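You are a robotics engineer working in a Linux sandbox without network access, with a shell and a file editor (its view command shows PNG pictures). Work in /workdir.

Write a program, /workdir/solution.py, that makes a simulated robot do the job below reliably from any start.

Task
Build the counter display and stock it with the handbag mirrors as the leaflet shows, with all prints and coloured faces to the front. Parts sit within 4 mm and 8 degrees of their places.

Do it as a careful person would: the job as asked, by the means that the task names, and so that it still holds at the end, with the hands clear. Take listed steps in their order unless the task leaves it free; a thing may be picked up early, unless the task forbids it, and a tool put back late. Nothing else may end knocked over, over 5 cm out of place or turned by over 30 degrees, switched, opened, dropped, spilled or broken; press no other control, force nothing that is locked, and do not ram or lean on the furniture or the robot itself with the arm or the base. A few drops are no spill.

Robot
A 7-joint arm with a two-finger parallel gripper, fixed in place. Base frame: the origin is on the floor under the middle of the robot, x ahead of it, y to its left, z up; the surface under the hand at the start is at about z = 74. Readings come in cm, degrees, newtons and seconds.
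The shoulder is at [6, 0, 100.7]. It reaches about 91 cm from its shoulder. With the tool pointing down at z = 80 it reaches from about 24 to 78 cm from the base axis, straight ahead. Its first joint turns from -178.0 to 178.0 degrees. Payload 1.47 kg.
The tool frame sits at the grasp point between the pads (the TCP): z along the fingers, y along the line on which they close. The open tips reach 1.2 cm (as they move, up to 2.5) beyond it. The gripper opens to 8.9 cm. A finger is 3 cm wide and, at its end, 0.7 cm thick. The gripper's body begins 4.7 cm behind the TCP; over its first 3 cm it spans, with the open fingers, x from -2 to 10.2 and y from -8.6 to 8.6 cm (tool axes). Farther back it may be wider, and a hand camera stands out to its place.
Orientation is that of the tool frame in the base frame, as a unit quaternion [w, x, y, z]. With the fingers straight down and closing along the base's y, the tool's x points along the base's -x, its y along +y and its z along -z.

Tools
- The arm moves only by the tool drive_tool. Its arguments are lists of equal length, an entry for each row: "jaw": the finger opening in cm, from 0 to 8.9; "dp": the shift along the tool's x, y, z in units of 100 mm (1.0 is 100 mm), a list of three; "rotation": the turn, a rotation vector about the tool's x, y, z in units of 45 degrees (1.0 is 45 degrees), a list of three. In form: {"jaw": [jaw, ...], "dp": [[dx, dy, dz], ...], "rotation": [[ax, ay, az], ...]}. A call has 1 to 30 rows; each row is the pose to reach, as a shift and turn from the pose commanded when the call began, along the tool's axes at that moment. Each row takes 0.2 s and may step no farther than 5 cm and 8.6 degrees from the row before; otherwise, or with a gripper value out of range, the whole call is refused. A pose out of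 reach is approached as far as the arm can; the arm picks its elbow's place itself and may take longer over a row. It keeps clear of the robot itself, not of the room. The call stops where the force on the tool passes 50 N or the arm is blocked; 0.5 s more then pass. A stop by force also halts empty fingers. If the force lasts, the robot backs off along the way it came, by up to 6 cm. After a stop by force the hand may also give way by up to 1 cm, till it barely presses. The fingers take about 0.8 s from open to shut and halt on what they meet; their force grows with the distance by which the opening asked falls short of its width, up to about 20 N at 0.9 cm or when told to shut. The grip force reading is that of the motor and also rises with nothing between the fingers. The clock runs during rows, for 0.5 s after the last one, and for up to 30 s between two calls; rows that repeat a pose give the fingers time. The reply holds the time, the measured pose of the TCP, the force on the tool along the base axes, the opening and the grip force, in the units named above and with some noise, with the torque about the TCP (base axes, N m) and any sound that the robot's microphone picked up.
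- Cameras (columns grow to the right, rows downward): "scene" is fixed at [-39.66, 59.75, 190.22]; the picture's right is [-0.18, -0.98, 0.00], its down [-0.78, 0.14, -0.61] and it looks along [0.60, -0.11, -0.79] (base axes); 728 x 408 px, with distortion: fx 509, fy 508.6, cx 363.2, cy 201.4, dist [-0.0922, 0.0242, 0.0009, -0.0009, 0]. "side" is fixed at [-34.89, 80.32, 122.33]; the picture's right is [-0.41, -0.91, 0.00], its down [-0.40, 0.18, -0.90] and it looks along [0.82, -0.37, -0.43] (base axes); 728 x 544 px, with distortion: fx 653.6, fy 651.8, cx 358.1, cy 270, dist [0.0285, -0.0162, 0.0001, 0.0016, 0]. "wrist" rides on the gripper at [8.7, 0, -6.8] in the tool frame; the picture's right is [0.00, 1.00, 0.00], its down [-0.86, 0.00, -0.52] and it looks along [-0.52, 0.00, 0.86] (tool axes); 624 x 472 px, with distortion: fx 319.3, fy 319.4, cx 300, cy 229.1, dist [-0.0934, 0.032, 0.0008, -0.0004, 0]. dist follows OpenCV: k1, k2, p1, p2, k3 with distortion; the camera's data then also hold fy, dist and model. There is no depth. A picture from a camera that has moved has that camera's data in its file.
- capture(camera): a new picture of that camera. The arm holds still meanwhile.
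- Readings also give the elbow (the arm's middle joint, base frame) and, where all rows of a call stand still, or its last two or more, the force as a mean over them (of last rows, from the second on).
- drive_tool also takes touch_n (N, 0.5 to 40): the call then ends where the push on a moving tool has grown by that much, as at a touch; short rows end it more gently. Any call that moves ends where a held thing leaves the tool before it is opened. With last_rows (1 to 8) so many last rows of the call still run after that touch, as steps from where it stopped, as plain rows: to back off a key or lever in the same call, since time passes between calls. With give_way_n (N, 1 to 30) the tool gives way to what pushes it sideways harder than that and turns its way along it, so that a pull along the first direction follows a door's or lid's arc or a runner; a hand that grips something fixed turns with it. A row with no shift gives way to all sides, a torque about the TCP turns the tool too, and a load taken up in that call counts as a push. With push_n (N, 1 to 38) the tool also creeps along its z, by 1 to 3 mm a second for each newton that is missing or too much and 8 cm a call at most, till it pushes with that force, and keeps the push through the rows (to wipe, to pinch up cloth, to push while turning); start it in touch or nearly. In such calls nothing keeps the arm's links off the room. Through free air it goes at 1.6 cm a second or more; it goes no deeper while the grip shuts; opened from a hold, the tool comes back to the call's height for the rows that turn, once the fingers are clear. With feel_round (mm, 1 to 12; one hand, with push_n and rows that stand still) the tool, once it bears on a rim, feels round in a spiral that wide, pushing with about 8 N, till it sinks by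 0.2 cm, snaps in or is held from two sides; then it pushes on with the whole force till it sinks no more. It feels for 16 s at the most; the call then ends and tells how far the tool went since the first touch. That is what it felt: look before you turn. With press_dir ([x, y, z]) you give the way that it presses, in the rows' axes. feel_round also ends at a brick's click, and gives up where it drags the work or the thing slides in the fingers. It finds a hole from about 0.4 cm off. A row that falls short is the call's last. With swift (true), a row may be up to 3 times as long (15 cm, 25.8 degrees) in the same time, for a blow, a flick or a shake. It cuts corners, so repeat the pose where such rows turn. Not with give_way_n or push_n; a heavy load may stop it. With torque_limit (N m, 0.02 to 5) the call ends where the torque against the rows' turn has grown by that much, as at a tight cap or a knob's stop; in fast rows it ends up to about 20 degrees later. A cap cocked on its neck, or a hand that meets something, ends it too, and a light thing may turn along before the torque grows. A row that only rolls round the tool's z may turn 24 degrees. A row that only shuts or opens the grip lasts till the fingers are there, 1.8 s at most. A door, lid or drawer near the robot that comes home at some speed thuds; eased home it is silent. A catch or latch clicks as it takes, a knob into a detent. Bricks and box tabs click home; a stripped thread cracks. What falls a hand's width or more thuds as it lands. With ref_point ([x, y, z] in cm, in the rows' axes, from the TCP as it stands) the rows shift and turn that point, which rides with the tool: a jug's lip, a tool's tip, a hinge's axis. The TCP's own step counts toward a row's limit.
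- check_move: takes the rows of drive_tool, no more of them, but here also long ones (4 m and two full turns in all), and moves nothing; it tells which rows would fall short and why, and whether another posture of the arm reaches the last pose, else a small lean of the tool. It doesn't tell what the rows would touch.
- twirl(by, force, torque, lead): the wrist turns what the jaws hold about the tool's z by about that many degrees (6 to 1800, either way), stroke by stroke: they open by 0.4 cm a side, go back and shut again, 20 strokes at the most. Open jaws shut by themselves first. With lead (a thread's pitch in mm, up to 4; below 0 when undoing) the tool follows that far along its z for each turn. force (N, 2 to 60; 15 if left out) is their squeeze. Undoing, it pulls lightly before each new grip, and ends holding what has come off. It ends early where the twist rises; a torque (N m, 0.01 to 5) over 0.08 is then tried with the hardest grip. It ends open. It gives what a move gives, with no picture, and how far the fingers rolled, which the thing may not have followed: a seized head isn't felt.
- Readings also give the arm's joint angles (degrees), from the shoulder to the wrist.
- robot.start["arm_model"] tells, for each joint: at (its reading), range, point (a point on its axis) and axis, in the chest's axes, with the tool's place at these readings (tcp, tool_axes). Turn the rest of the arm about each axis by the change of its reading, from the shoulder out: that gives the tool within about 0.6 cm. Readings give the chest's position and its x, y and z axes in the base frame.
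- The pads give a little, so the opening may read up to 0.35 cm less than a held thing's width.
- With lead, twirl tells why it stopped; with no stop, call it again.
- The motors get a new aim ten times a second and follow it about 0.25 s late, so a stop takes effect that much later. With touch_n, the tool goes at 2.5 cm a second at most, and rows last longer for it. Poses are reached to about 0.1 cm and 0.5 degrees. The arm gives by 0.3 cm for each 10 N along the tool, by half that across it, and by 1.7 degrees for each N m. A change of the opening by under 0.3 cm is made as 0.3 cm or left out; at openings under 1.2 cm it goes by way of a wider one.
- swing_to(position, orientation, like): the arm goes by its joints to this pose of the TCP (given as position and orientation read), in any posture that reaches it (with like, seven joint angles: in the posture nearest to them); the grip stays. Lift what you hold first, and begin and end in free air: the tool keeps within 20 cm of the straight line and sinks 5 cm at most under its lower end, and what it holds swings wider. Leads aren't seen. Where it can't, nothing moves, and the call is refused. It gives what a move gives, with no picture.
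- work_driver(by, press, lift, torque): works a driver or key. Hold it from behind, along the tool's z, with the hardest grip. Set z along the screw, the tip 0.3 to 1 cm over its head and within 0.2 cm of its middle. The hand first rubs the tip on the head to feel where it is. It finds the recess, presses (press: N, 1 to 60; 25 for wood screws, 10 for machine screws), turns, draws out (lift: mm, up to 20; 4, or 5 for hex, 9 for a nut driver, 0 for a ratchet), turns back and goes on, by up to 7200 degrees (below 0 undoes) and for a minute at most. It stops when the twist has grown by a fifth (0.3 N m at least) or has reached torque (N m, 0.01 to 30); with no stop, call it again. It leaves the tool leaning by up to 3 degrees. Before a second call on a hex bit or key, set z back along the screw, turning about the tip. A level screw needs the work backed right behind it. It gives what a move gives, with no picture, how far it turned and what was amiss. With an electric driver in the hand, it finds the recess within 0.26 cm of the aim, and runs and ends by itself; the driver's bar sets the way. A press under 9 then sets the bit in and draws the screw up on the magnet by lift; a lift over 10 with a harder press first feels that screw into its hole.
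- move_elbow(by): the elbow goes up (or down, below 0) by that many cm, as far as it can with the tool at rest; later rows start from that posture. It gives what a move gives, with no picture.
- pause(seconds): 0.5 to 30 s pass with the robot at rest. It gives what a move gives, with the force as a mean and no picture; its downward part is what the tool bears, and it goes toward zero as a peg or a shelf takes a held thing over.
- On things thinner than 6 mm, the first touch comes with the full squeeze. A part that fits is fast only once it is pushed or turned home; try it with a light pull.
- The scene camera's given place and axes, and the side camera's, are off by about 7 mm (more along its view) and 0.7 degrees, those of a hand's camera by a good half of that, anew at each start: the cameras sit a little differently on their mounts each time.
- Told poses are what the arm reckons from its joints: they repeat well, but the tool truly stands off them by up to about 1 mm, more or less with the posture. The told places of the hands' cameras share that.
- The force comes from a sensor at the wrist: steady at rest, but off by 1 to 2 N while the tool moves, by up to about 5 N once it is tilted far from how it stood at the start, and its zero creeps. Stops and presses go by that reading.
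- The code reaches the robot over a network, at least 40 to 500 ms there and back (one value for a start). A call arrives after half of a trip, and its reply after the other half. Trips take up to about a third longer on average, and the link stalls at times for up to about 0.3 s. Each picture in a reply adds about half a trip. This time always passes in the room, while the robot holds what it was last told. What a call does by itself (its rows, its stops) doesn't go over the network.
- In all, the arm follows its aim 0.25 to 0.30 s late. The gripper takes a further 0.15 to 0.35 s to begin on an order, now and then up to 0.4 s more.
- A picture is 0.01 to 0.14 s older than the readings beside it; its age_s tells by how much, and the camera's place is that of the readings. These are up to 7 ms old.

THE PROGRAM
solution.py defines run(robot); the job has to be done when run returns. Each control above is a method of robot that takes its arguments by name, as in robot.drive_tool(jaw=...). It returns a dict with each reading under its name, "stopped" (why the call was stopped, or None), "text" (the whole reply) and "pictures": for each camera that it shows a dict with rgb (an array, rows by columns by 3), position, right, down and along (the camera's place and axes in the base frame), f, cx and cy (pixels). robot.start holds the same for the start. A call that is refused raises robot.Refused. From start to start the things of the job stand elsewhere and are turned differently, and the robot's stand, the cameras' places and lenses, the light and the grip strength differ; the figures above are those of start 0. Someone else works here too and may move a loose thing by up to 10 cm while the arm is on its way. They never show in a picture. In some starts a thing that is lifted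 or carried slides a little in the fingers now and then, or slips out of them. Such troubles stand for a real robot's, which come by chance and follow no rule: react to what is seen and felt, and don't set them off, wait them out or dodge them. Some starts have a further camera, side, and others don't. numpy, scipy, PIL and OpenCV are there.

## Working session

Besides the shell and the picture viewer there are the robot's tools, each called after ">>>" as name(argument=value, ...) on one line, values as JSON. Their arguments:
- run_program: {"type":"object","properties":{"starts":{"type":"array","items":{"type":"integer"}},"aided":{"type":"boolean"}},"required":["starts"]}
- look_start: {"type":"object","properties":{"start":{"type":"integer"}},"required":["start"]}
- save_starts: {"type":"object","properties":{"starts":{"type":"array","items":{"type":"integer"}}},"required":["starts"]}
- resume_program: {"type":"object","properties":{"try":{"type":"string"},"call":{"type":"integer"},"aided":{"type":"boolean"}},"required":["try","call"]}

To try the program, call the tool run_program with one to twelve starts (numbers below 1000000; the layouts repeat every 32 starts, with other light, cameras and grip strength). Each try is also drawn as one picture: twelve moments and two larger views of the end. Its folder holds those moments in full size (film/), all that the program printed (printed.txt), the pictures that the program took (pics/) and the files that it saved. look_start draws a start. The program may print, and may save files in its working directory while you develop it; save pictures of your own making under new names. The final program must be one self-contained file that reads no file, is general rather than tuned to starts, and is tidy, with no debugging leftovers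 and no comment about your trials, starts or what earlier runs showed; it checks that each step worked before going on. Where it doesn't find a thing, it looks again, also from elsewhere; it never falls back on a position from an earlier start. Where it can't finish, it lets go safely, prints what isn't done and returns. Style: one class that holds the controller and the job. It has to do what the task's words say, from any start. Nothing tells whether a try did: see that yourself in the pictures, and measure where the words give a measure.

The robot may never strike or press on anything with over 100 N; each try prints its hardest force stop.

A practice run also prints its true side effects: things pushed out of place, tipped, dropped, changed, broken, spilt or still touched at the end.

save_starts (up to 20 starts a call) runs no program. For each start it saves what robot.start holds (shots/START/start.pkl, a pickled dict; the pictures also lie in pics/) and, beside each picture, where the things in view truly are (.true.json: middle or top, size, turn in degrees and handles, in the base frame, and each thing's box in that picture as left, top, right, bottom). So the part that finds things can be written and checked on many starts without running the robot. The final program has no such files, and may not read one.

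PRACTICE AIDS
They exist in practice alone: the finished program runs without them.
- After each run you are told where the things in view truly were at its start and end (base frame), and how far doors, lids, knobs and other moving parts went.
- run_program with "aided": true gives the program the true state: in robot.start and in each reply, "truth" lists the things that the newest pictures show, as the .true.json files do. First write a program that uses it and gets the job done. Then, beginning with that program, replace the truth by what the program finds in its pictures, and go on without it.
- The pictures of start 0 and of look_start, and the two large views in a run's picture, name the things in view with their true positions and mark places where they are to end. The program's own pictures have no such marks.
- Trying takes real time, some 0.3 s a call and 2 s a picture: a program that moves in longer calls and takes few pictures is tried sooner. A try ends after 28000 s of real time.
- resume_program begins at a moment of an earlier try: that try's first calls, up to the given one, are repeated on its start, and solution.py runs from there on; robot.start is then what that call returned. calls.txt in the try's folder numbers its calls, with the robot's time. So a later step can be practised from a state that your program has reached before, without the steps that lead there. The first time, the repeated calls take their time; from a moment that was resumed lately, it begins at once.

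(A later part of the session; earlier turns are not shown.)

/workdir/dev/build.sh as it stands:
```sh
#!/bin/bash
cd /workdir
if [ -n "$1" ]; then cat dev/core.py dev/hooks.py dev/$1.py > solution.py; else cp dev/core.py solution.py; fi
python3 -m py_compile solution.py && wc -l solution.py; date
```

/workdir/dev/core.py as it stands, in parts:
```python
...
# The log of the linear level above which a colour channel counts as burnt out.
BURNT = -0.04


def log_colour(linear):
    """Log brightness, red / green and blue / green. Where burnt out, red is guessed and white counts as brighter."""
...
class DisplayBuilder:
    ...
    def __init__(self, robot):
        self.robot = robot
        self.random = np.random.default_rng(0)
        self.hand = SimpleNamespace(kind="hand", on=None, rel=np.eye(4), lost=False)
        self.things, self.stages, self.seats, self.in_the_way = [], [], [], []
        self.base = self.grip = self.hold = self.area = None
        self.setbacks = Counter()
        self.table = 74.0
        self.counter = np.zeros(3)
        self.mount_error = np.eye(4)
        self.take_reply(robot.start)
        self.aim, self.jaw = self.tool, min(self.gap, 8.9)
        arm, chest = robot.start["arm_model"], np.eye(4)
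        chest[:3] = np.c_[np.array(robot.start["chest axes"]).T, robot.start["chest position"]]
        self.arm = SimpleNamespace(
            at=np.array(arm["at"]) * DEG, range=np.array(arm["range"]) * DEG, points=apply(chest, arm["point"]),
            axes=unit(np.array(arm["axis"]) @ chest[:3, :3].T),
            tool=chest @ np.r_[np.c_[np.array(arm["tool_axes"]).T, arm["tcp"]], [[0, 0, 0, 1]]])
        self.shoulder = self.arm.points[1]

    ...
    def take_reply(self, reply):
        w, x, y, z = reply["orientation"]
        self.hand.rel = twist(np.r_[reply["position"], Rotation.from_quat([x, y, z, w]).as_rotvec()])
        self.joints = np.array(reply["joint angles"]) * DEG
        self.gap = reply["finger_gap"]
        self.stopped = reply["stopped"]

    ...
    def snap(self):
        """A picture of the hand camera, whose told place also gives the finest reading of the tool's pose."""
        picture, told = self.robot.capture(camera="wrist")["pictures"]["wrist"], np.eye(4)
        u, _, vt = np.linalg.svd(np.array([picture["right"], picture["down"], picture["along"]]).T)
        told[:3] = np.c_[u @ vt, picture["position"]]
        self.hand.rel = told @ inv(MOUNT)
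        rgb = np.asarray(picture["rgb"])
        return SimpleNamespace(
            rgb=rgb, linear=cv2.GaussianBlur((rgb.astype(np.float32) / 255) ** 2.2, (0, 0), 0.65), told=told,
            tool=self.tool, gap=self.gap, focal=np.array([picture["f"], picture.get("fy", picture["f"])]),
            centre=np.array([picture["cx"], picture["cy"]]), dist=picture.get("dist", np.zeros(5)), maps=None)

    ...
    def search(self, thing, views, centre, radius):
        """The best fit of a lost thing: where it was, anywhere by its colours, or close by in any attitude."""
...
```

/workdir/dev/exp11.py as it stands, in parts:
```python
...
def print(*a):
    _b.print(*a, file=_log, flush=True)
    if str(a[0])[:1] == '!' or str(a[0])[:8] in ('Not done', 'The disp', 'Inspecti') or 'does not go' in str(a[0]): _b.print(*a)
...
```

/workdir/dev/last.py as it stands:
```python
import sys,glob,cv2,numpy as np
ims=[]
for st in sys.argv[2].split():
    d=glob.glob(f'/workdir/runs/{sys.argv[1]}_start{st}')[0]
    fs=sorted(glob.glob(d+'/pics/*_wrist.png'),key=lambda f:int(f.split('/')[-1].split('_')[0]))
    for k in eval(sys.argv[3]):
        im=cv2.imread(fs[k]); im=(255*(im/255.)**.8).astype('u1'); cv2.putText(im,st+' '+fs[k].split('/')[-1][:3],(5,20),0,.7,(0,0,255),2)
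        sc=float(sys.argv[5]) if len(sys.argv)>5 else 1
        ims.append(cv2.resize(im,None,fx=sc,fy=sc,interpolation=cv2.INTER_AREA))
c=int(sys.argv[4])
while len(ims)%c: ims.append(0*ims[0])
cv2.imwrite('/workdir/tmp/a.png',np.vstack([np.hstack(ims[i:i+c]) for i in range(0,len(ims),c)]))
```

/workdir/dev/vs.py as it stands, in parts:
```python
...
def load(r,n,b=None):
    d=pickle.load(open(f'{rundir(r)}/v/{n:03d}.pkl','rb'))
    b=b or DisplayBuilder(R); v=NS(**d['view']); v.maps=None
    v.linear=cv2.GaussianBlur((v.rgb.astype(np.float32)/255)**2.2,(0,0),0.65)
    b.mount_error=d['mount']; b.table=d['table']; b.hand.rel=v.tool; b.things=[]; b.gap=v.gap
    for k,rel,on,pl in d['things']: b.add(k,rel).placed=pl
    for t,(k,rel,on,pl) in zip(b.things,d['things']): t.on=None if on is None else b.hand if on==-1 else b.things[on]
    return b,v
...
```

```bash
cd /workdir && python3 dev/last.py 051 "299" "[0,2,3,8,12,14,17,19,20,21,22,23]" 3 0.65; sed -n 124,330p runs/051_start299/calls.txt | awk '{printf "%s:%s:%s ", $1,$2,substr($4,1,2)}'
```

```text
124:203.5:dr 125:204.7:dr 126:206.7:dr 127:206.8:ca 128:209.0:dr 129:212.0:dr 130:212.0:ca 131:213.6:dr 132:216.2:pa 133:218.4:sw 134:219.4:dr 135:219.4:ca 136:221.8:sw 137:222.8:dr 138:222.8:ca 139:225.2:sw 140:226.2:dr 141:226.2:ca 142:228.7:sw 143:229.7:dr 144:229.8:ca 145:247.0:sw 146:248.0:dr 147:248.1:ca 148:250.9:sw 149:251.9:dr 150:252.0:ca 151:253.8:sw 152:254.8:dr 153:254.9:ca 154:258.4:sw 155:261.9:sw 156:262.9:dr 157:263.0:ca 158:277.5:dr 159:280.3:sw 160:283.1:sw 161:284.1:dr 162:284.2:ca 163:285.4:dr 164:288.2:dr 165:288.3:ca 166:289.4:dr 167:290.9:dr 168:292.6:dr 169:292.7:ca 170:295.1:dr 171:298.2:sw 172:299.6:dr 173:299.7:ca 174:301.0:dr 175:303.0:dr 176:303.0:ca 177:304.4:dr 178:308.7:dr 179:309.9:dr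 180:311.9:dr 181:311.9:ca 182:313.6:dr 183:316.1:pa 184:319.2:sw 185:322.3:sw 186:323.3:dr 187:323.4:ca 188:325.7:sw 189:326.7:dr 190:326.7:ca 191:329.1:sw 192:330.1:dr 193:330.1:ca 194:332.6:sw 195:333.6:dr 196:333.6:ca 197:350.6:sw 198:351.6:dr 199:351.7:ca 200:354.5:sw 201:355.5:dr 202:355.6:ca 203:357.5:sw 204:358.5:dr 205:358.5:ca 206:362.0:sw 207:365.5:sw 208:366.5:dr 209:366.5:ca 210:380.5:sw 211:381.7:dr 212:381.8:ca 213:383.7:sw 214:384.7:dr 215:384.7:ca 216:387.4:sw 217:388.4:dr 218:388.4:ca 219:390.8:sw 220:391.8:dr 221:391.8:ca 222:410.4:sw 223:411.4:dr 224:411.4:ca 225:414.2:sw 226:415.2:dr 227:415.2:ca 228:417.2:sw 229:418.2:dr 230:418.2:ca 231:421.8:sw 232:425.2:sw 233:426.2:dr 234:426.3:ca 235:440.4:sw 236:442.4:sw 237:444.3:sw 238:445.3:dr 239:445.3:ca 240:448.0:dr 241:448.1:ca 242:449.7:sw 243:450.7:dr 244:450.8:ca 245:453.4:dr 246:453.5:ca 247:455.1:sw 248:456.1:dr 249:456.2:ca 250:458.8:dr 251:458.9:ca 252:485.6:sw 253:486.6:dr 254:486.6:ca 255:489.4:sw 256:490.4:dr 257:490.5:ca 258:492.4:sw 259:493.4:dr 260:493.4:ca 261:497.0:sw 262:500.4:sw 263:501.4:dr 264:501.5:ca 265:515.3:dr 266:517.7:sw 267:519.2:sw 268:520.2:dr 269:520.3:ca 270:522.6:dr 271:525.2:pa 272:527.1:sw 273:528.1:dr 274:528.2:ca 275:530.5:sw 276:531.5:dr 277:531.6:ca 278:534.0:sw 279:535.0:dr 280:535.0:ca 281:537.5:sw 282:538.5:dr 283:538.5:ca 284:556.6:sw 285:557.6:dr 286:557.7:ca 287:560.5:sw 288:561.5:dr 289:561.6:ca 290:563.5:sw 291:564.5:dr 292:564.5:ca 293:568.1:sw 294:571.5:sw 295:572.5:dr 296:572.6:ca 297:588.7:dr 298:590.6:sw 299:591.6:dr 300:591.7:ca 301:592.9:dr 302:595.7:dr 303:595.7:ca 304:596.9:dr 305:599.4:dr 306:600.4:dr 307:602.3:dr 308:604.1:dr 309:604.2:ca 310:606.1:dr 311:611.1:sw 312:612.1:dr 313:612.1:ca 314:613.4:dr 315:615.4:dr 316:615.4:ca 317:616.6:dr 318:619.1:dr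 319:620.4:dr 320:622.4:dr 321:622.4:ca 322:623.8:dr 323:627.2:dr 324:629.5:sw 325:631.8:sw 326:634.6:dr 327:634.6:ca 328:636.8:dr 329:638.2:dr 330:640.8:pa 
```

View /workdir/tmp/a.png

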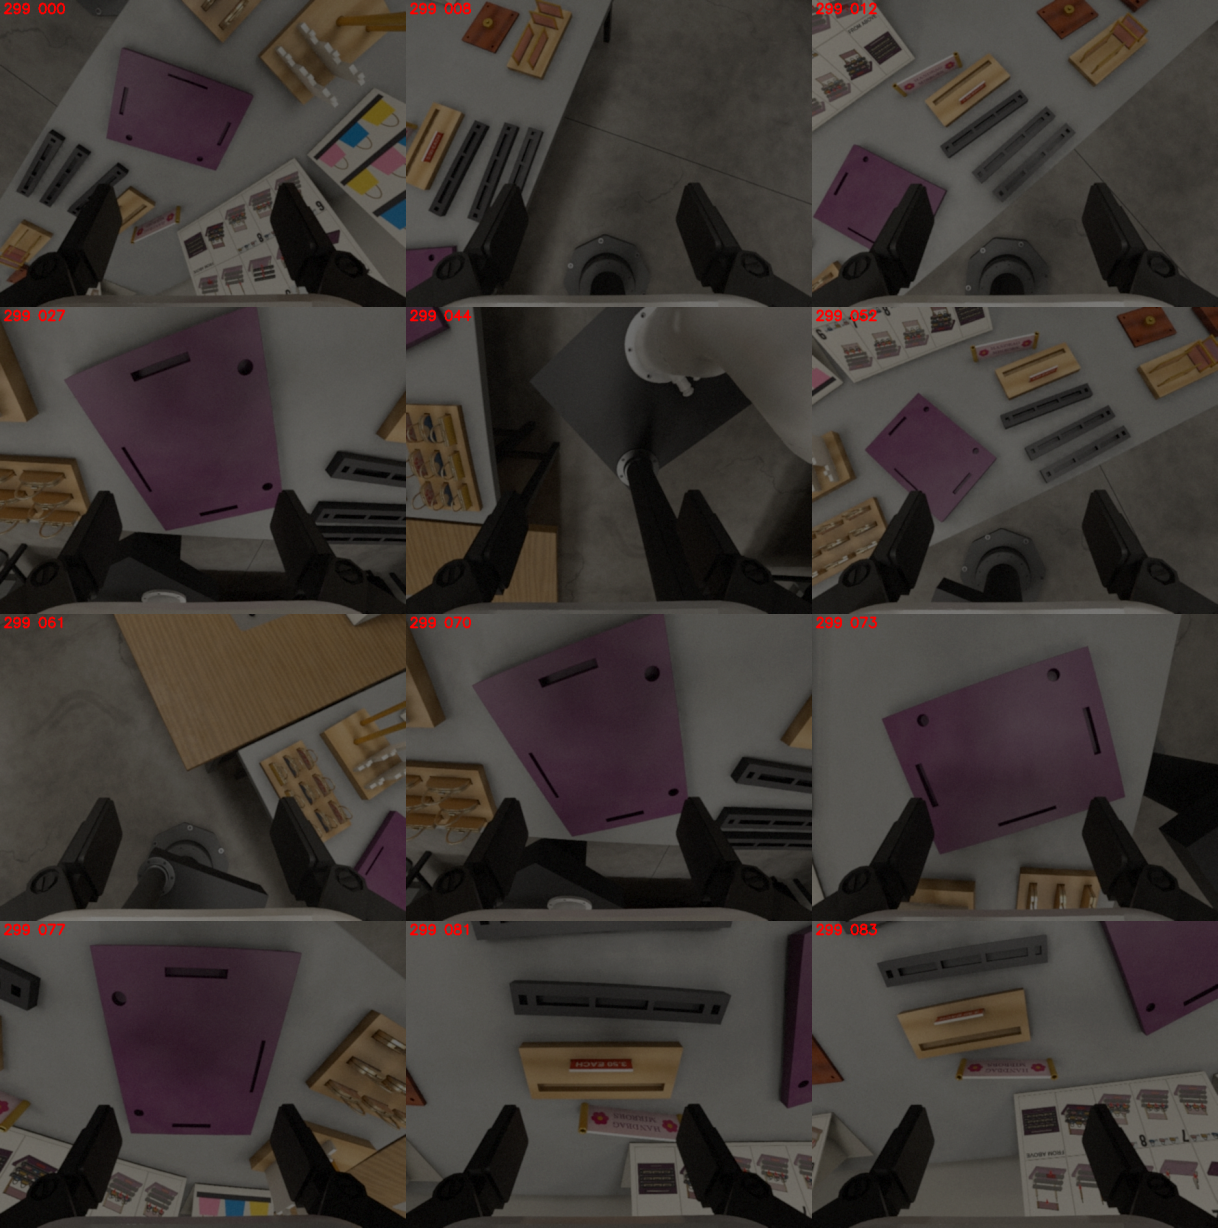

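```bash
cd /workdir && cat > dev/t_expo.py <<'E'
import glob,cv2,numpy as np,re
R={}
for f in glob.glob('/workdir/runs/*/pics/000_wrist.png')+glob.glob('/workdir/shots/*/pics/000_wrist.png'):
    m=re.search(r'(?:start|shots/)(\d+)/',f); 
    if 'resum' in f: continue
    st=int(m.group(1))
    if st in R: continue
    im=cv2.imread(f).astype('f4')
    g=im.mean(2)
    hp=g-cv2.GaussianBlur(g,(0,0),1.5)
    sel=(g>np.percentile(g,40))&(g<np.percentile(g,70))
    o=[]
    for c in ('scene','side'):
        s=cv2.imread(f.replace('wrist',c)); o.append(-1 if s is None else np.median(s))
    R[st]=(np.median(g),np.percentile(g,99),1.48*np.median(np.abs(hp[sel])),*o)
a=sorted(R.items(),key=lambda kv:kv[1][0])
print(len(a))
for st,v in a[:14]+a[-10:]: print(st,st%32,np.round(v,1))
V=np.array(list(R.values())); print(np.percentile(V,[1,5,25,50,75,95,99],axis=0).round(1))
E
python3 dev/t_expo.py; sed -n 1140,1156p dev/core.py
```

```text
205
299 11 [ 46.3  80.    1.3 161.  149. ]
1057 1 [ 94.  187.3   2.3 128.  141. ]
1043 19 [ 94.3 193.    1.9 145.  124. ]
193 1 [ 95.  217.    1.7 137.  132. ]
147 19 [ 98.3 219.3   1.5 147.  148. ]
1035 11 [ 99.3 190.7   1.  124.  138. ]
1023 31 [ 99.7 192.3   2.  132.  170. ]
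15 15 [100.  163.7   2.5 148.  119. ]
174 14 [100.3 169.3   1.1 140.  143. ]
189 29 [100.7 181.    1.6 134.  116. ]
216 24 [101.7 174.7   1.3 126.  133. ]
11 11 [102.7 212.7   1.5 143.  154. ]
140 12 [103.  206.    1.8 141.  118. ]
1049 25 [104.7 192.7   2.  144.  148. ]
9 9 [159.  250.3   2.2 150.  186. ]
28 28 [159.7 254.3   1.5 158.  167. ]
213 21 [160.  243.3   1.9 149.  154. ]
29 29 [160.7 254.3   2.2 141.  154. ]
267 11 [161.  248.    1.7 148.  153. ]
1000 8 [161.7 250.    2.  155.  162. ]
168 8 [162.7 241.3   1.6 150.  141. ]
1012 20 [170.  248.7   2.2 151.  148. ]
1237 21 [172.7 253.    1.6 151.  164. ]
181 21 [250.7 255.    1.  135.  141. ]
[[ 94.4 169.5   0.9 124.  115. ]
 [101.9 187.4   1.1 129.2 125.2]
 [122.  208.7   1.5 140.  141. ]
 [132.  221.3   1.8 147.  150. ]
 [142.  236.    2.2 155.  157. ]
 [158.3 250.9   2.7 165.8 170. ]
 [169.7 255.    2.8 177.  185.7]]
        self.glide(frame(z=10) @ self.aim)
        for azimuths, radius, optional in ((range(-55, 96, 30), 47, ()), (range(-70, 111, 30), 40, ()),
                                           (range(-62, 104, 27), 52, ("leaflet", "plan"))):
            try:
                self.take_stock(self.overview(azimuths, radius), optional)
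                return True
            except (Trouble, self.robot.Refused) as trouble:
                print(f"Survey: {trouble}.")
        return False

    # ------------------------------------------------------------ keeping track

    def mislay(self, thing):
        """Note that a thing has to be looked for; till then it counts as standing at or under its last place."""
        thing.rel = thing.last = self.pose(thing)
        if thing.on is self.hand:
            thing.rel = frame(z=min(0, self.table + 2 - apply(thing.last, thing.model.hull)[:, 2].min())) @ thing.last
```

```bash
cd /workdir && cat > dev/t_expo2.py <<'E'
import glob,cv2,numpy as np,re
R={}
for f in glob.glob('/workdir/runs/*/pics/000_wrist.png')+glob.glob('/workdir/shots/*/pics/000_wrist.png'):
    st=int(re.search(r'(?:start|shots/)(\d+)/',f).group(1))
    if st in R: continue
    im=cv2.imread(f); R[st]=[*np.percentile(im,[50,75,90,95,98]),im.mean(),f]
V=np.array([v[:-1] for s,v in R.items() if s not in (181,299)])
print(np.percentile(V,[0,5,25,50,75,95,100],axis=0).round(0)); print((V.std(0)/V.mean(0)).round(3)); print(R[299])
def srgb2lin(v): v=v/255.; return np.where(v<0.04045,v/12.92,((v+0.055)/1.055)**2.4)
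def lin2srgb(l): return 255*np.where(l<0.0031308,12.92*l,1.055*np.maximum(l,1e-9)**(1/2.4)-0.055)
d=cv2.imread(R[299][-1]).astype('f4')
ims=[np.clip(d*2.6,0,255),np.clip(lin2srgb(srgb2lin(d)*7),0,255)]+[cv2.imread(R[s][-1]) for s in R if s%32==11 and s!=299][:4]
print([s for s in R if s%32==11])
ims=[cv2.resize(i.astype('u1'),None,fx=.68,fy=.68,interpolation=cv2.INTER_AREA) for i in ims]
cv2.imwrite('/workdir/tmp/a.png',np.vstack([np.hstack(ims[:3]),np.hstack(ims[3:6])]))
E
python3 dev/t_expo2.py
```

```text
[[ 86. 119. 140. 157. 169.  89.]
 [ 99. 137. 157. 169. 185.  99.]
 [121. 154. 176. 193. 209. 116.]
 [132. 164. 188. 209. 227. 125.]
 [141. 175. 202. 226. 242. 134.]
 [158. 193. 227. 252. 255. 147.]
 [172. 215. 246. 255. 255. 160.]]
[0.131 0.102 0.109 0.11  0.093 0.114]
[np.float64(47.0), np.float64(59.0), np.float64(70.0), np.float64(78.0), np.float64(82.0), np.float64(44.12211402651021), '/workdir/runs/051_start299/pics/000_wrist.png']
[299, 139, 171, 267, 11, 1003, 1035]
```

View /workdir/tmp/a.png

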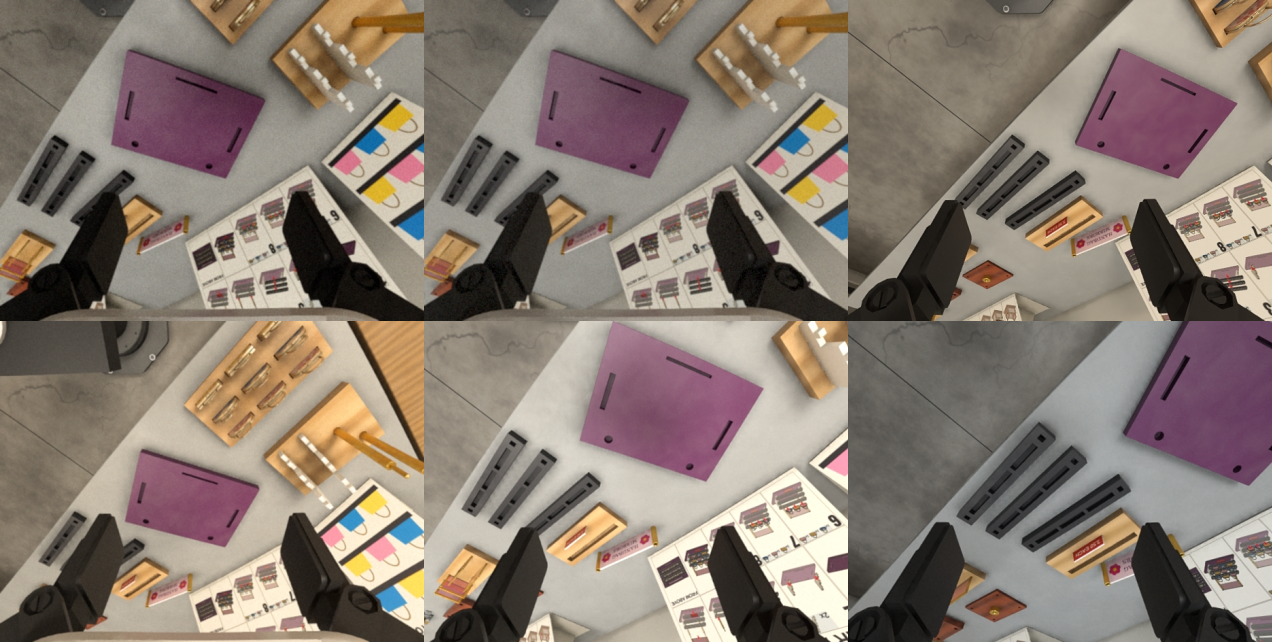

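>>> save_starts(starts=[2000,2001,2002,2003,2004,2005,2006,2007,2008,2009,2010,2011,2012,2013,2014,2015,2016,2017,2018,2019])

```text
shots/2000: start.pkl, pics/000_scene.true.json, pics/000_wrist.true.json, pics/000_side.true.json
shots/2001: start.pkl, pics/000_scene.true.json, pics/000_wrist.true.json, pics/000_side.true.json
shots/2002: start.pkl, pics/000_scene.true.json, pics/000_wrist.true.json, pics/000_side.true.json
shots/2003: start.pkl, pics/000_scene.true.json, pics/000_wrist.true.json, pics/000_side.true.json
shots/2004: start.pkl, pics/000_scene.true.json, pics/000_wrist.true.json, pics/000_side.true.json
shots/2005: start.pkl, pics/000_scene.true.json, pics/000_wrist.true.json, pics/000_side.true.json
shots/2006: start.pkl, pics/000_scene.true.json, pics/000_wrist.true.json, pics/000_side.true.json
shots/2007: start.pkl, pics/000_scene.true.json, pics/000_wrist.true.json, pics/000_side.true.json
shots/2008: start.pkl, pics/000_scene.true.json, pics/000_wrist.true.json, pics/000_side.true.json
shots/2009: start.pkl, pics/000_scene.true.json, pics/000_wrist.true.json, pics/000_side.true.json
shots/2010: start.pkl, pics/000_scene.true.json, pics/000_wrist.true.json, pics/000_side.true.json
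shots/2011: start.pkl, pics/000_scene.true.json, pics/000_wrist.true.json, pics/000_side.true.json
shots/2012: start.pkl, pics/000_scene.true.json, pics/000_wrist.true.json, pics/000_side.true.json
shots/2013: start.pkl, pics/000_scene.true.json, pics/000_wrist.true.json, pics/000_side.true.json
shots/2014: start.pkl, pics/000_scene.true.json, pics/000_wrist.true.json, pics/000_side.true.json
shots/2015: start.pkl, pics/000_scene.true.json, pics/000_wrist.true.json, pics/000_side.true.json
shots/2016: start.pkl, pics/000_scene.true.json, pics/000_wrist.true.json, pics/000_side.true.json
shots/2017: start.pkl, pics/000_scene.true.json, pics/000_wrist.true.json, pics/000_side.true.json
shots/2018: start.pkl, pics/000_scene.true.json, pics/000_wrist.true.json, pics/000_side.true.json
shots/2019: start.pkl, pics/000_scene.true.json, pics/000_wrist.true.json, pics/000_side.true.json
```

```bash
cd /workdir && python3 - <<'E'
s=open('dev/core.py').read()
s=s.replace('''        self.mount_error = np.eye(4)
        self.take_reply(robot.start)
''','''        self.mount_error = np.eye(4)
        self.gain = max(1.0, HIGHLIGHT / max(np.percentile(robot.start["pictures"]["wrist"]["rgb"], 95), 20))
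        self.take_reply(robot.start)
''',1)
s=s.replace('''        rgb = np.asarray(picture["rgb"])
''','''        rgb = cv2.convertScaleAbs(np.asarray(picture["rgb"]), alpha=self.gain)
''',1)
s=s.replace('''BURNT = -0.04
''','''BURNT = -0.04
# The pictures of a dark camera are brightened till their light parts have this level.
HIGHLIGHT = 195
''',1)
open('dev/core.py','w').write(s)
E
diff dev/core_051.py dev/core.py; grep -v "drive_tool$\|capture$\|swing_to$" runs/051_start300/calls.txt | head; cat runs/051_start300/printed.txt; python3 - <<'E'
import pickle
d=pickle.load(open('/workdir/shots/2000/start.pkl','rb')); print(type(d['pictures']['wrist']['rgb']), d['pictures']['wrist']['rgb'].dtype, list(d['pictures']))
E
dev/build.sh exp8
```

```text
311a312,313
> # The pictures of a dark camera are brightened till their light parts have this level.
> HIGHLIGHT = 195
467a470
>         self.gain = max(1.0, HIGHLIGHT / max(np.percentile(robot.start["pictures"]["wrist"]["rgb"], 95), 20))
738c741
<         rgb = np.asarray(picture["rgb"])
---
>         rgb = cv2.convertScaleAbs(np.asarray(picture["rgb"]), alpha=self.gain)
151 287.1 s pause
364 727.6 s pause
Top step: the step slipped out of the fingers.
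Yellow mirror of the top row: the yellow slipped out of the fingers.
The display is built and stocked.
<class 'numpy.ndarray'> uint8 ['scene', 'wrist', 'side']
1967 solution.py
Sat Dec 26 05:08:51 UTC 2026
```

View /workdir/runs/051_start300/film.png

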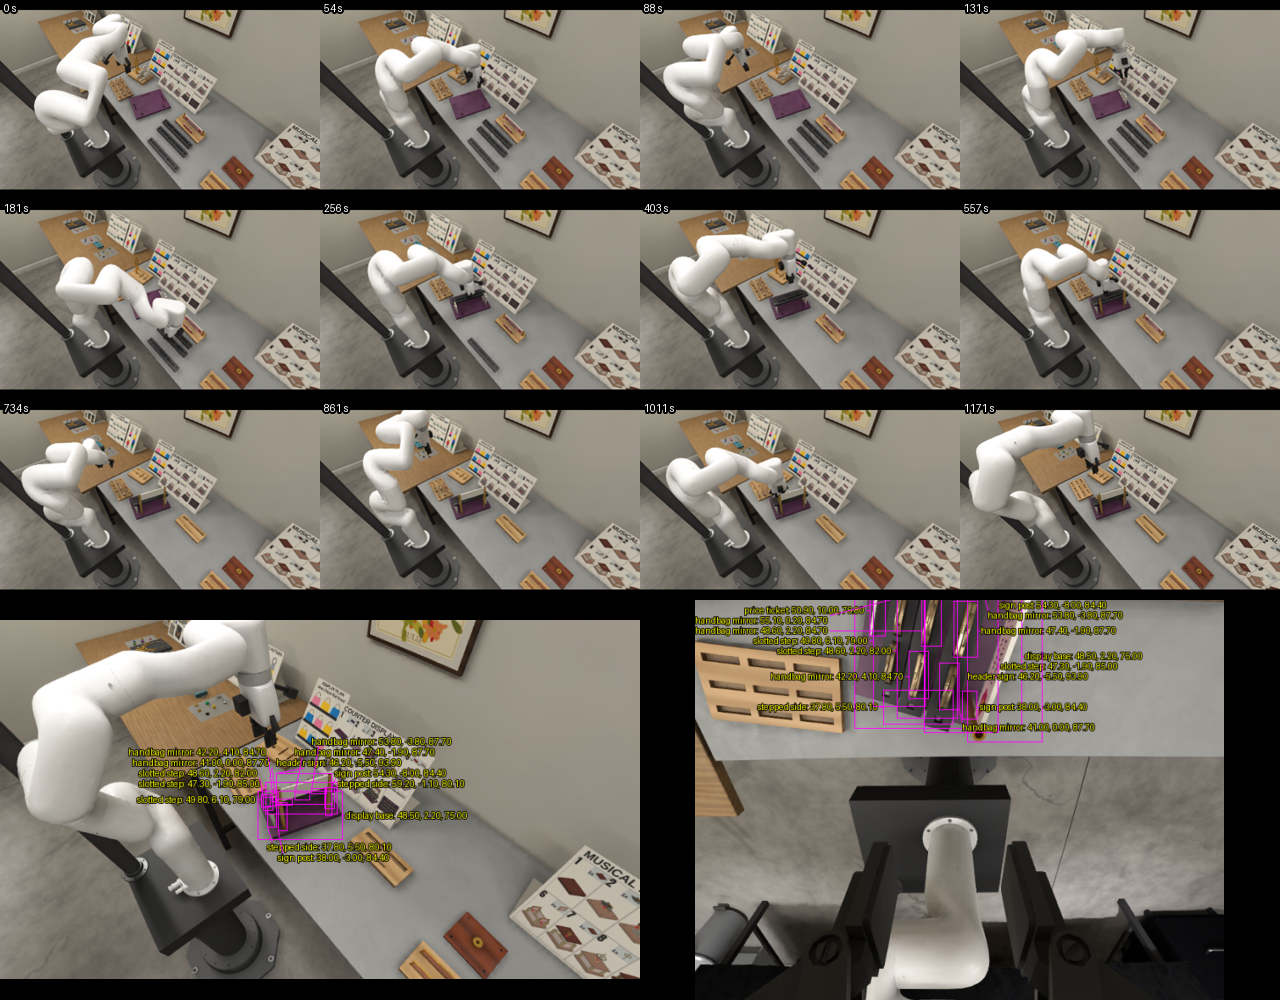

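>>> run_program(starts=[299,300], aided=true)

```text
start 299: the program ran to its end; ended at 790 s after 516 calls; force stops 0; side effects: none; picture: runs/053_start299/film.png
truly, at the start (base frame, cm): display base middle [45.2, 34.7, 75.0], turned -110.0 degrees; stepped side middle [31.5, 61.5, 80.4], turned -41.0 degrees; sign post middle [26.7, 64.3, 84.3], turned 139.0 degrees; stepped side middle [35.2, 58.2, 80.4], turned -41.0 degrees; sign post middle [27.4, 70.0, 84.3], turned 139.0 degrees; slotted step middle [58.8, -2.1, 74.9], turned -43.0 degrees; slotted step middle [62.7, 3.2, 74.9], turned -43.0 degrees; slotted step middle [67.5, 11.1, 74.9], turned -48.0 degrees; header sign middle [78.9, 26.9, 76.7], turned -56.0 degrees; price ticket middle [74.7, 14.8, 76.5], turned -45.0 degrees; handbag mirror middle [9.2, 49.5, 77.6], turned -43.0 degrees; handbag mirror middle [12.1, 52.5, 77.6], turned -43.0 degrees; handbag mirror middle [14.9, 55.6, 77.6], turned -43.0 degrees; handbag mirror middle [17.6, 47.5, 77.6], turned -43.0 degrees; handbag mirror middle [20.4, 50.5, 77.6], turned -43.0 degrees; handbag mirror middle [14.7, 44.4, 77.6], turned -43.0 degrees
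truly, at the end (base frame, cm): display base middle [45.2, 34.7, 75.0], turned -110.0 degrees; stepped side middle [41.4, 24.2, 80.1], turned -110.0 degrees; sign post middle [55.7, 39.9, 84.4], turned 64.0 degrees; stepped side middle [49.1, 45.2, 80.1], turned -110.0 degrees; sign post middle [49.8, 23.9, 84.4], turned -80.0 degrees; slotted step middle [41.3, 36.1, 79.0], turned -110.0 degrees; slotted step middle [49.2, 33.2, 85.0], turned 70.0 degrees; slotted step middle [45.3, 34.6, 82.0], turned -110.0 degrees; header sign middle [52.8, 31.9, 93.9], turned -110.0 degrees; price ticket middle [37.6, 37.5, 76.8], turned -110.0 degrees; handbag mirror middle [49.2, 33.2, 87.7], turned -110.0 degrees; handbag mirror middle [47.0, 26.8, 87.7], turned -110.0 degrees; handbag mirror middle [51.5, 39.5, 87.7], turned -110.0 degrees; handbag mirror middle [47.6, 40.9, 84.7], turned -110.0 degrees; handbag mirror middle [45.3, 34.6, 84.7], turned -110.0 degrees; handbag mirror middle [43.1, 28.4, 84.7], turned -110.0 degrees
The display is built and stocked.
! t 790.4 views 130

start 300: the program ran to its end; ended at 1007 s after 526 calls; force stops 0; side effects: none; picture: runs/053_start300/film.png
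truly, at the start (base frame, cm): display base middle [48.5, 2.2, 75.0], turned 163.0 degrees; stepped side middle [62.1, 30.6, 80.4], turned -82.0 degrees; sign post middle [60.4, 35.9, 84.3], turned 98.0 degrees; stepped side middle [62.9, 25.6, 80.4], turned -82.0 degrees; sign post middle [64.7, 39.8, 84.3], turned 98.0 degrees; slotted step middle [30.7, -33.5, 74.9], turned -89.0 degrees; slotted step middle [40.5, -31.0, 74.9], turned -89.0 degrees; slotted step middle [46.8, -29.3, 74.9], turned -90.0 degrees; header sign middle [58.7, -32.6, 77.2], turned -93.0 degrees; price ticket middle [54.0, -32.4, 76.5], turned -93.0 degrees; handbag mirror middle [36.4, 38.3, 77.6], turned -98.0 degrees; handbag mirror middle [40.6, 37.7, 77.6], turned -98.0 degrees; handbag mirror middle [44.7, 37.1, 77.6], turned -98.0 degrees; handbag mirror middle [39.5, 30.3, 77.6], turned -98.0 degrees; handbag mirror middle [43.7, 29.6, 77.6], turned -98.0 degrees; handbag mirror middle [35.3, 30.9, 77.6], turned -98.0 degrees
truly, at the end (base frame, cm): display base middle [48.5, 2.2, 75.0], turned 163.0 degrees; stepped side middle [37.8, 5.4, 80.1], turned 163.0 degrees; sign post middle [54.3, -8.0, 84.4], turned -77.0 degrees; stepped side middle [59.2, -1.1, 80.1], turned 163.0 degrees; sign post middle [38.0, -3.0, 84.4], turned -167.0 degrees; slotted step middle [47.3, -1.9, 85.0], turned 163.0 degrees; slotted step middle [49.8, 6.1, 79.0], turned 163.0 degrees; slotted step middle [48.6, 2.1, 82.0], turned -17.0 degrees; header sign middle [46.2, -5.4, 93.9], turned 163.0 degrees; price ticket middle [50.9, 10.0, 76.8], turned 163.0 degrees; handbag mirror middle [47.4, -1.9, 87.7], turned 163.0 degrees; handbag mirror middle [41.0, 0.1, 87.7], turned 163.0 degrees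; handbag mirror middle [53.9, -3.8, 87.7], turned 163.0 degrees; handbag mirror middle [55.1, 0.1, 84.7], turned 163.0 degrees; handbag mirror middle [48.7, 2.1, 84.7], turned 163.0 degrees; handbag mirror middle [42.2, 4.1, 84.7], turned 163.0 degrees
The display is built and stocked.
! t 1006.9 views 135
```

```bash
cd /workdir; sed -n '138,215p' runs/051_start300/calls.txt | awk '{printf "%s:%s:%s ", $1,$2,substr($4,1,2)}'; echo; echo; sed -n '350,440p' runs/051_start300/calls.txt | awk '{printf "%s:%s:%s ", $1,$2,substr($4,1,2)}'; echo; ls runs/051_start300/pics | grep wrist.png | sed 's/_wrist.png//' | sort -n | awk '{printf "%d:%s ", NR-1,$1}'; cat runs/051_start300/pics/006_wrist.json; grep "fit step" runs/053_start299/log.txt | awk '{print $5}' | sort | head -8 | tr '\n' ' '
```

```text
138:264.8:sw 139:266.1:dr 140:266.5:ca 141:268.1:dr 142:271.6:dr 143:272.0:ca 144:273.7:dr 145:275.9:dr 146:277.5:dr 147:277.9:ca 148:279.4:dr 149:282.1:dr 150:284.2:dr 151:287.1:pa 152:290.4:sw 153:291.8:dr 154:292.2:ca 155:295.0:sw 156:296.3:dr 157:296.8:ca 158:299.6:sw 159:300.9:dr 160:301.3:ca 161:304.3:sw 162:305.7:dr 163:306.1:ca 164:324.6:sw 165:326.0:dr 166:326.4:ca 167:329.8:sw 168:331.1:dr 169:331.5:ca 170:333.8:sw 171:335.2:dr 172:335.6:ca 173:339.6:sw 174:343.4:sw 175:344.7:dr 176:345.2:ca 177:359.5:dr 178:362.0:dr 179:362.4:ca 180:364.1:dr 181:367.5:dr 182:367.9:ca 183:369.5:dr 184:371.8:dr 185:373.9:dr 186:374.3:ca 187:377.1:dr 188:381.2:sw 189:382.5:dr 190:383.0:ca 191:384.8:dr 192:387.1:dr 193:387.5:ca 194:389.2:dr 195:393.6:dr 196:395.2:dr 197:397.6:dr 198:398.0:ca 199:400.8:dr 200:403.0:dr 201:405.8:sw 202:408.6:sw 203:410.6:dr 204:411.0:ca 205:412.7:dr 206:416.0:dr 207:416.4:ca 208:418.1:dr 209:419.9:dr 210:422.0:dr 211:422.4:ca 212:425.0:dr 213:426.8:dr 214:431.7:sw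 215:433.8:dr 

350:700.0:ca 351:701.7:dr 352:703.8:dr 353:706.5:sw 354:708.7:dr 355:709.1:ca 356:710.8:dr 357:713.9:dr 358:714.3:ca 359:716.0:dr 360:718.1:dr 361:720.0:dr 362:722.4:dr 363:724.8:dr 364:727.6:pa 365:729.6:sw 366:730.9:dr 367:731.3:ca 368:734.1:sw 369:735.4:dr 370:735.8:ca 371:738.6:sw 372:740.0:dr 373:740.4:ca 374:743.5:sw 375:744.8:dr 376:745.2:ca 377:762.0:sw 378:763.4:dr 379:763.7:ca 380:767.4:sw 381:768.7:dr 382:769.1:ca 383:771.4:sw 384:772.8:dr 385:773.1:ca 386:777.2:sw 387:781.1:sw 388:782.5:dr 389:782.8:ca 390:795.9:dr 391:798.0:sw 392:799.3:dr 393:799.7:ca 394:801.4:dr 395:804.9:dr 396:805.2:ca 397:806.9:dr 398:809.2:dr 399:811.4:dr 400:811.7:ca 401:815.4:dr 402:818.4:sw 403:821.3:dr 404:821.7:ca 405:823.6:dr 406:825.9:dr 407:826.3:ca 408:828.1:dr 409:829.5:dr 410:834.5:dr 411:836.2:dr 412:838.6:dr 413:839.0:ca 414:840.9:dr 415:842.7:dr 416:844.8:sw 417:846.1:dr 418:846.5:ca 419:848.2:dr 420:851.3:dr 421:851.7:ca 422:853.4:dr 423:854.9:dr 424:857.0:dr 425:857.4:ca 426:861.0:dr 427:863.3:sw 428:865.4:dr 429:865.9:ca 430:867.7:dr 431:870.0:dr 432:870.4:ca 433:872.2:dr 434:873.6:dr 435:879.0:dr 436:880.7:dr 437:883.0:dr 438:883.4:ca 439:885.1:dr 440:887.1:dr 
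0:000 1:006 2:008 3:012 4:015 5:018 6:021 7:026 8:030 9:034 10:038 11:042 12:044 13:050 14:056 15:060 16:065 17:070 18:074 19:080 20:086 21:090 22:095 23:101 24:105 25:111 26:116 27:120 28:125 29:129 30:133 31:139 32:144 33:148 34:152 35:157 36:160 37:166 38:170 39:174 40:178 41:186 42:189 43:192 44:196 45:200 46:203 47:206 48:211 49:215 50:218 51:222 52:227 53:230 54:235 55:242 56:245 57:249 58:255 59:258 60:264 61:269 62:272 63:277 64:283 65:286 66:293 67:299 68:302 69:307 70:311 71:314 72:318 73:324 74:328 75:333 76:339 77:342 78:346 79:350 80:353 81:360 82:363 83:366 84:369 85:372 86:378 87:381 88:385 89:389 90:392 91:398 92:403 93:406 94:415 95:419 96:422 97:425 98:428 99:431 100:435 101:439 102:443 103:446 104:450 105:455 106:458 107:464 108:469 109:472 110:476 111:481 112:484 113:490 114:495 115:498 116:502 117:507 118:510 119:516 120:521 121:524 122:528 123:532 124:536 125:541 126:546 127:549 128:553 129:557 130:560 131:566 132:571 133:574 134:578 135:582 136:585 137:590 138:596 139:599 140:603 141:607 142:610 143:615 144:620 145:623 146:628 147:632 148:635 149:640 150:642 151:645 152:648 153:651 {"position": [33.05, -38.55, 125.18], "right": [-0.8186, -0.5743, -0.0005], "down": [-0.5659, 0.8067, -0.1707], "along": [0.0984, -0.1395, -0.9853], "f": 319.3, "cx": 300.0, "cy": 229.1, "fy": 319.4, "dist": [-0.0934, 0.032, 0.0008, -0.0004, 0], "model": "radial", "age_s": 0.027}0.32 0.33 0.53 0.54 0.54 0.55 0.56 0.60 
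```

```bash
cd /workdir && cat > solution.py <<'E'
def run(robot):
    print(robot.start["text"][:700])
E
python3 dev/last.py 051 "300" "[32,33,41,42,43,44,45,46,80,81,90,91,92,93,94,95]" 4 0.5
```

```text
(no output)
```

View /workdir/tmp/a.png

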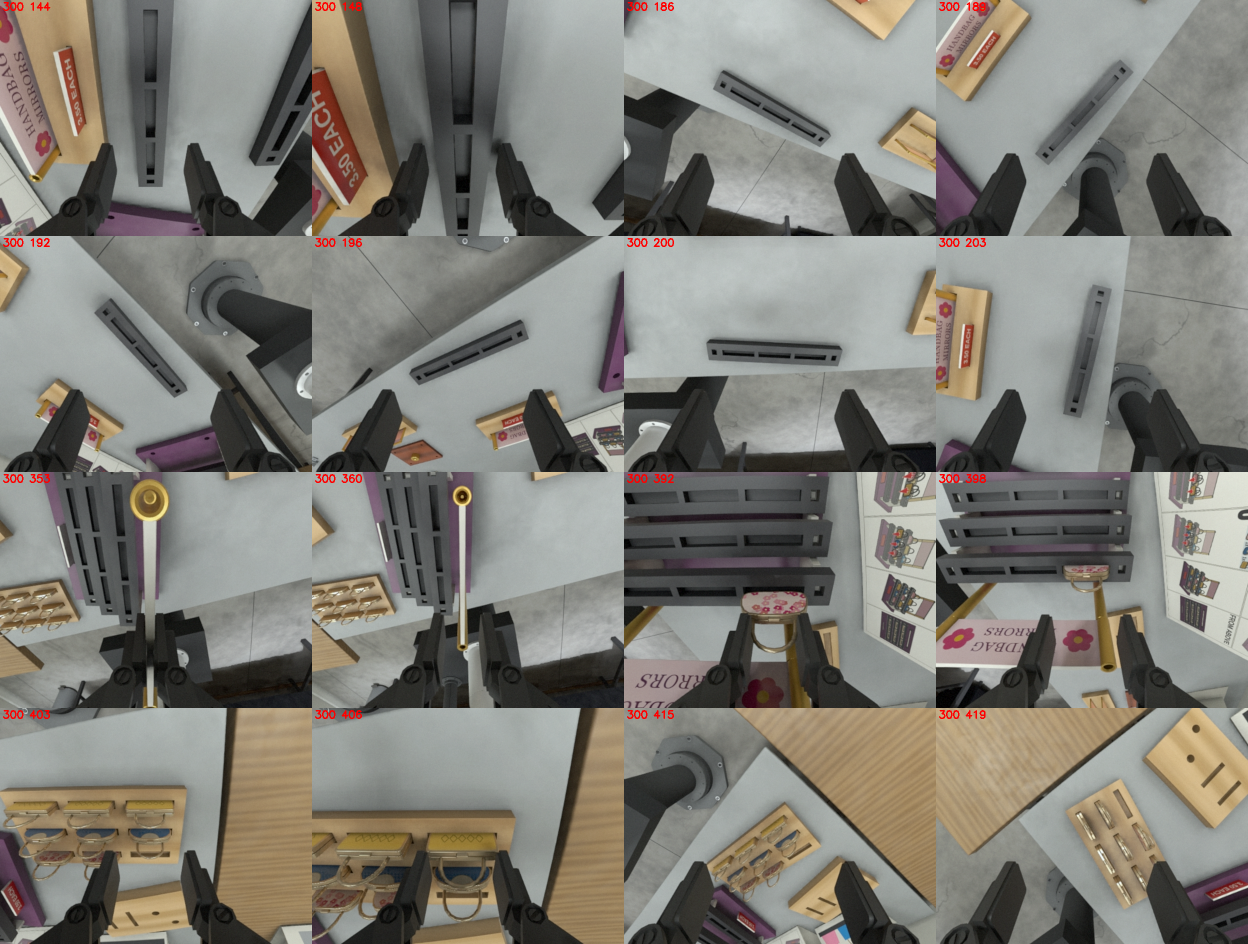

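>>> resume_program(try="051_start300", call=362)

```text
start 300: the program ran to its end; ended at 723 s after 0 calls; force stops 1, the hardest at 50 N; side effects: none; picture: runs/054_start300/film.png
truly, at the start (base frame, cm): display base middle [48.5, 2.2, 75.0], turned 163.0 degrees; stepped side middle [62.1, 30.6, 80.4], turned -82.0 degrees; sign post middle [60.4, 35.9, 84.3], turned 98.0 degrees; stepped side middle [62.9, 25.6, 80.4], turned -82.0 degrees; sign post middle [64.7, 39.8, 84.3], turned 98.0 degrees; slotted step middle [30.7, -33.5, 74.9], turned -89.0 degrees; slotted step middle [40.5, -31.0, 74.9], turned -89.0 degrees; slotted step middle [46.8, -29.3, 74.9], turned -90.0 degrees; header sign middle [58.7, -32.6, 77.2], turned -93.0 degrees; price ticket middle [54.0, -32.4, 76.5], turned -93.0 degrees; handbag mirror middle [36.4, 38.3, 77.6], turned -98.0 degrees; handbag mirror middle [40.6, 37.7, 77.6], turned -98.0 degrees; handbag mirror middle [44.7, 37.1, 77.6], turned -98.0 degrees; handbag mirror middle [39.5, 30.3, 77.6], turned -98.0 degrees; handbag mirror middle [43.7, 29.6, 77.6], turned -98.0 degrees; handbag mirror middle [35.3, 30.9, 77.6], turned -98.0 degrees
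truly, at the end (base frame, cm): display base middle [48.5, 2.2, 75.0], turned 163.0 degrees; stepped side middle [37.8, 5.5, 80.1], turned 163.0 degrees; sign post middle [54.3, -8.0, 84.4], turned -137.0 degrees; stepped side middle [59.2, -1.1, 80.1], turned 163.0 degrees; sign post middle [38.0, -3.0, 84.4], turned 133.0 degrees; slotted step middle [47.3, -1.9, 85.0], turned 163.0 degrees; slotted step middle [49.8, 6.1, 79.0], turned 163.0 degrees; slotted step middle [48.6, 2.2, 82.0], turned -17.0 degrees; header sign middle [46.2, -5.5, 93.9], turned 163.0 degrees; price ticket middle [50.9, 10.0, 76.8], turned 163.0 degrees; handbag mirror middle [36.5, 38.3, 77.6], turned -99.0 degrees; handbag mirror middle [40.6, 37.7, 77.6], turned -98.0 degrees; handbag mirror middle [53.8, -3.8, 87.7], turned 163.0 degrees; handbag mirror middle [39.5, 30.3, 77.6], turned -98.0 degrees; handbag mirror middle [43.7, 29.6, 77.6], turned -98.0 degrees; handbag mirror middle [35.3, 30.9, 77.6], turned -98.0 degrees
t: 722.4
position: [36.75, 38.3, 89.26]
orientation: [0.002, 0.072, 0.997, -0.003]
ft_force: [-0.1, -0.3, 0.5]
moment: [0.05, -0.01, 0.01]
finger_gap: 0.0
grip_force: 20.0
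joint angles: [47.4, 9.0, 4.2, 118.8, -1.3, 52.3, -119.4]
elbow: [12.29, 7.39, 128.8]
joints allow a turn about the tool's z of: [300.0, -60.0]
chest position: [-0.01, -0.01, 100.71]
chest axes: [[1.0, 0.0, 0.0], [0.0, 1.0, 0.0], [0.0, 0.0, 1.0]]
stops so far: 1, the hardest at 50 N
```

>>> resume_program(try="051_start300", call=199)

```text
start 300: the program ran to its end; ended at 401 s after 0 calls; force stops 1, the hardest at 50 N; side effects: none; picture: runs/055_start300/film.png
truly, at the start (base frame, cm): display base middle [48.5, 2.2, 75.0], turned 163.0 degrees; stepped side middle [62.1, 30.6, 80.4], turned -82.0 degrees; sign post middle [60.4, 35.9, 84.3], turned 98.0 degrees; stepped side middle [62.9, 25.6, 80.4], turned -82.0 degrees; sign post middle [64.7, 39.8, 84.3], turned 98.0 degrees; slotted step middle [30.7, -33.5, 74.9], turned -89.0 degrees; slotted step middle [40.5, -31.0, 74.9], turned -89.0 degrees; slotted step middle [46.8, -29.3, 74.9], turned -90.0 degrees; header sign middle [58.7, -32.6, 77.2], turned -93.0 degrees; price ticket middle [54.0, -32.4, 76.5], turned -93.0 degrees; handbag mirror middle [36.4, 38.3, 77.6], turned -98.0 degrees; handbag mirror middle [40.6, 37.7, 77.6], turned -98.0 degrees; handbag mirror middle [44.7, 37.1, 77.6], turned -98.0 degrees; handbag mirror middle [39.5, 30.3, 77.6], turned -98.0 degrees; handbag mirror middle [43.7, 29.6, 77.6], turned -98.0 degrees; handbag mirror middle [35.3, 30.9, 77.6], turned -98.0 degrees
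truly, at the end (base frame, cm): display base middle [48.5, 2.2, 75.0], turned 163.0 degrees; stepped side middle [37.8, 5.5, 80.1], turned 163.0 degrees; sign post middle [60.4, 35.9, 84.3], turned 98.0 degrees; stepped side middle [59.2, -1.1, 80.1], turned 163.0 degrees; sign post middle [64.7, 39.8, 84.3], turned 98.0 degrees; slotted step middle [47.3, -1.9, 85.0], turned 163.0 degrees; slotted step middle [49.8, 6.1, 79.0], turned 163.0 degrees; slotted step middle [48.6, 2.2, 82.0], turned -17.0 degrees; header sign middle [58.7, -32.6, 77.2], turned -93.0 degrees; price ticket middle [54.0, -32.4, 76.5], turned -93.0 degrees; handbag mirror middle [36.4, 38.3, 77.6], turned -98.0 degrees; handbag mirror middle [40.6, 37.7, 77.6], turned -98.0 degrees; handbag mirror middle [44.7, 37.1, 77.6], turned -98.0 degrees; handbag mirror middle [39.5, 30.3, 77.6], turned -98.0 degrees; handbag mirror middle [43.7, 29.6, 77.6], turned -98.0 degrees; handbag mirror middle [35.3, 30.9, 77.6], turned -98.0 degrees
t: 400.8
position: [47.38, -1.71, 94.06]
orientation: [0.009, 0.989, -0.148, -0.003]
ft_force: [-0.2, 0.1, 0.5]
mean force: [-0.18, 0.12, 0.41]
moment: [0.0, -0.04, 0.01]
finger_gap: 3.23
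grip_force: 0.0
joint angles: [-3.9, -8.4, 2.0, 130.5, -0.8, 58.4, 15.5]
elbow: [6.91, 0.1, 130.49]
joints allow a turn about the tool's z of: [160.0, -190.0]
chest position: [-0.01, -0.01, 100.71]
chest axes: [[1.0, 0.0, 0.0], [0.0, 1.0, 0.0], [0.0, 0.0, 1.0]]
stops so far: 1, the hardest at 50 N
```

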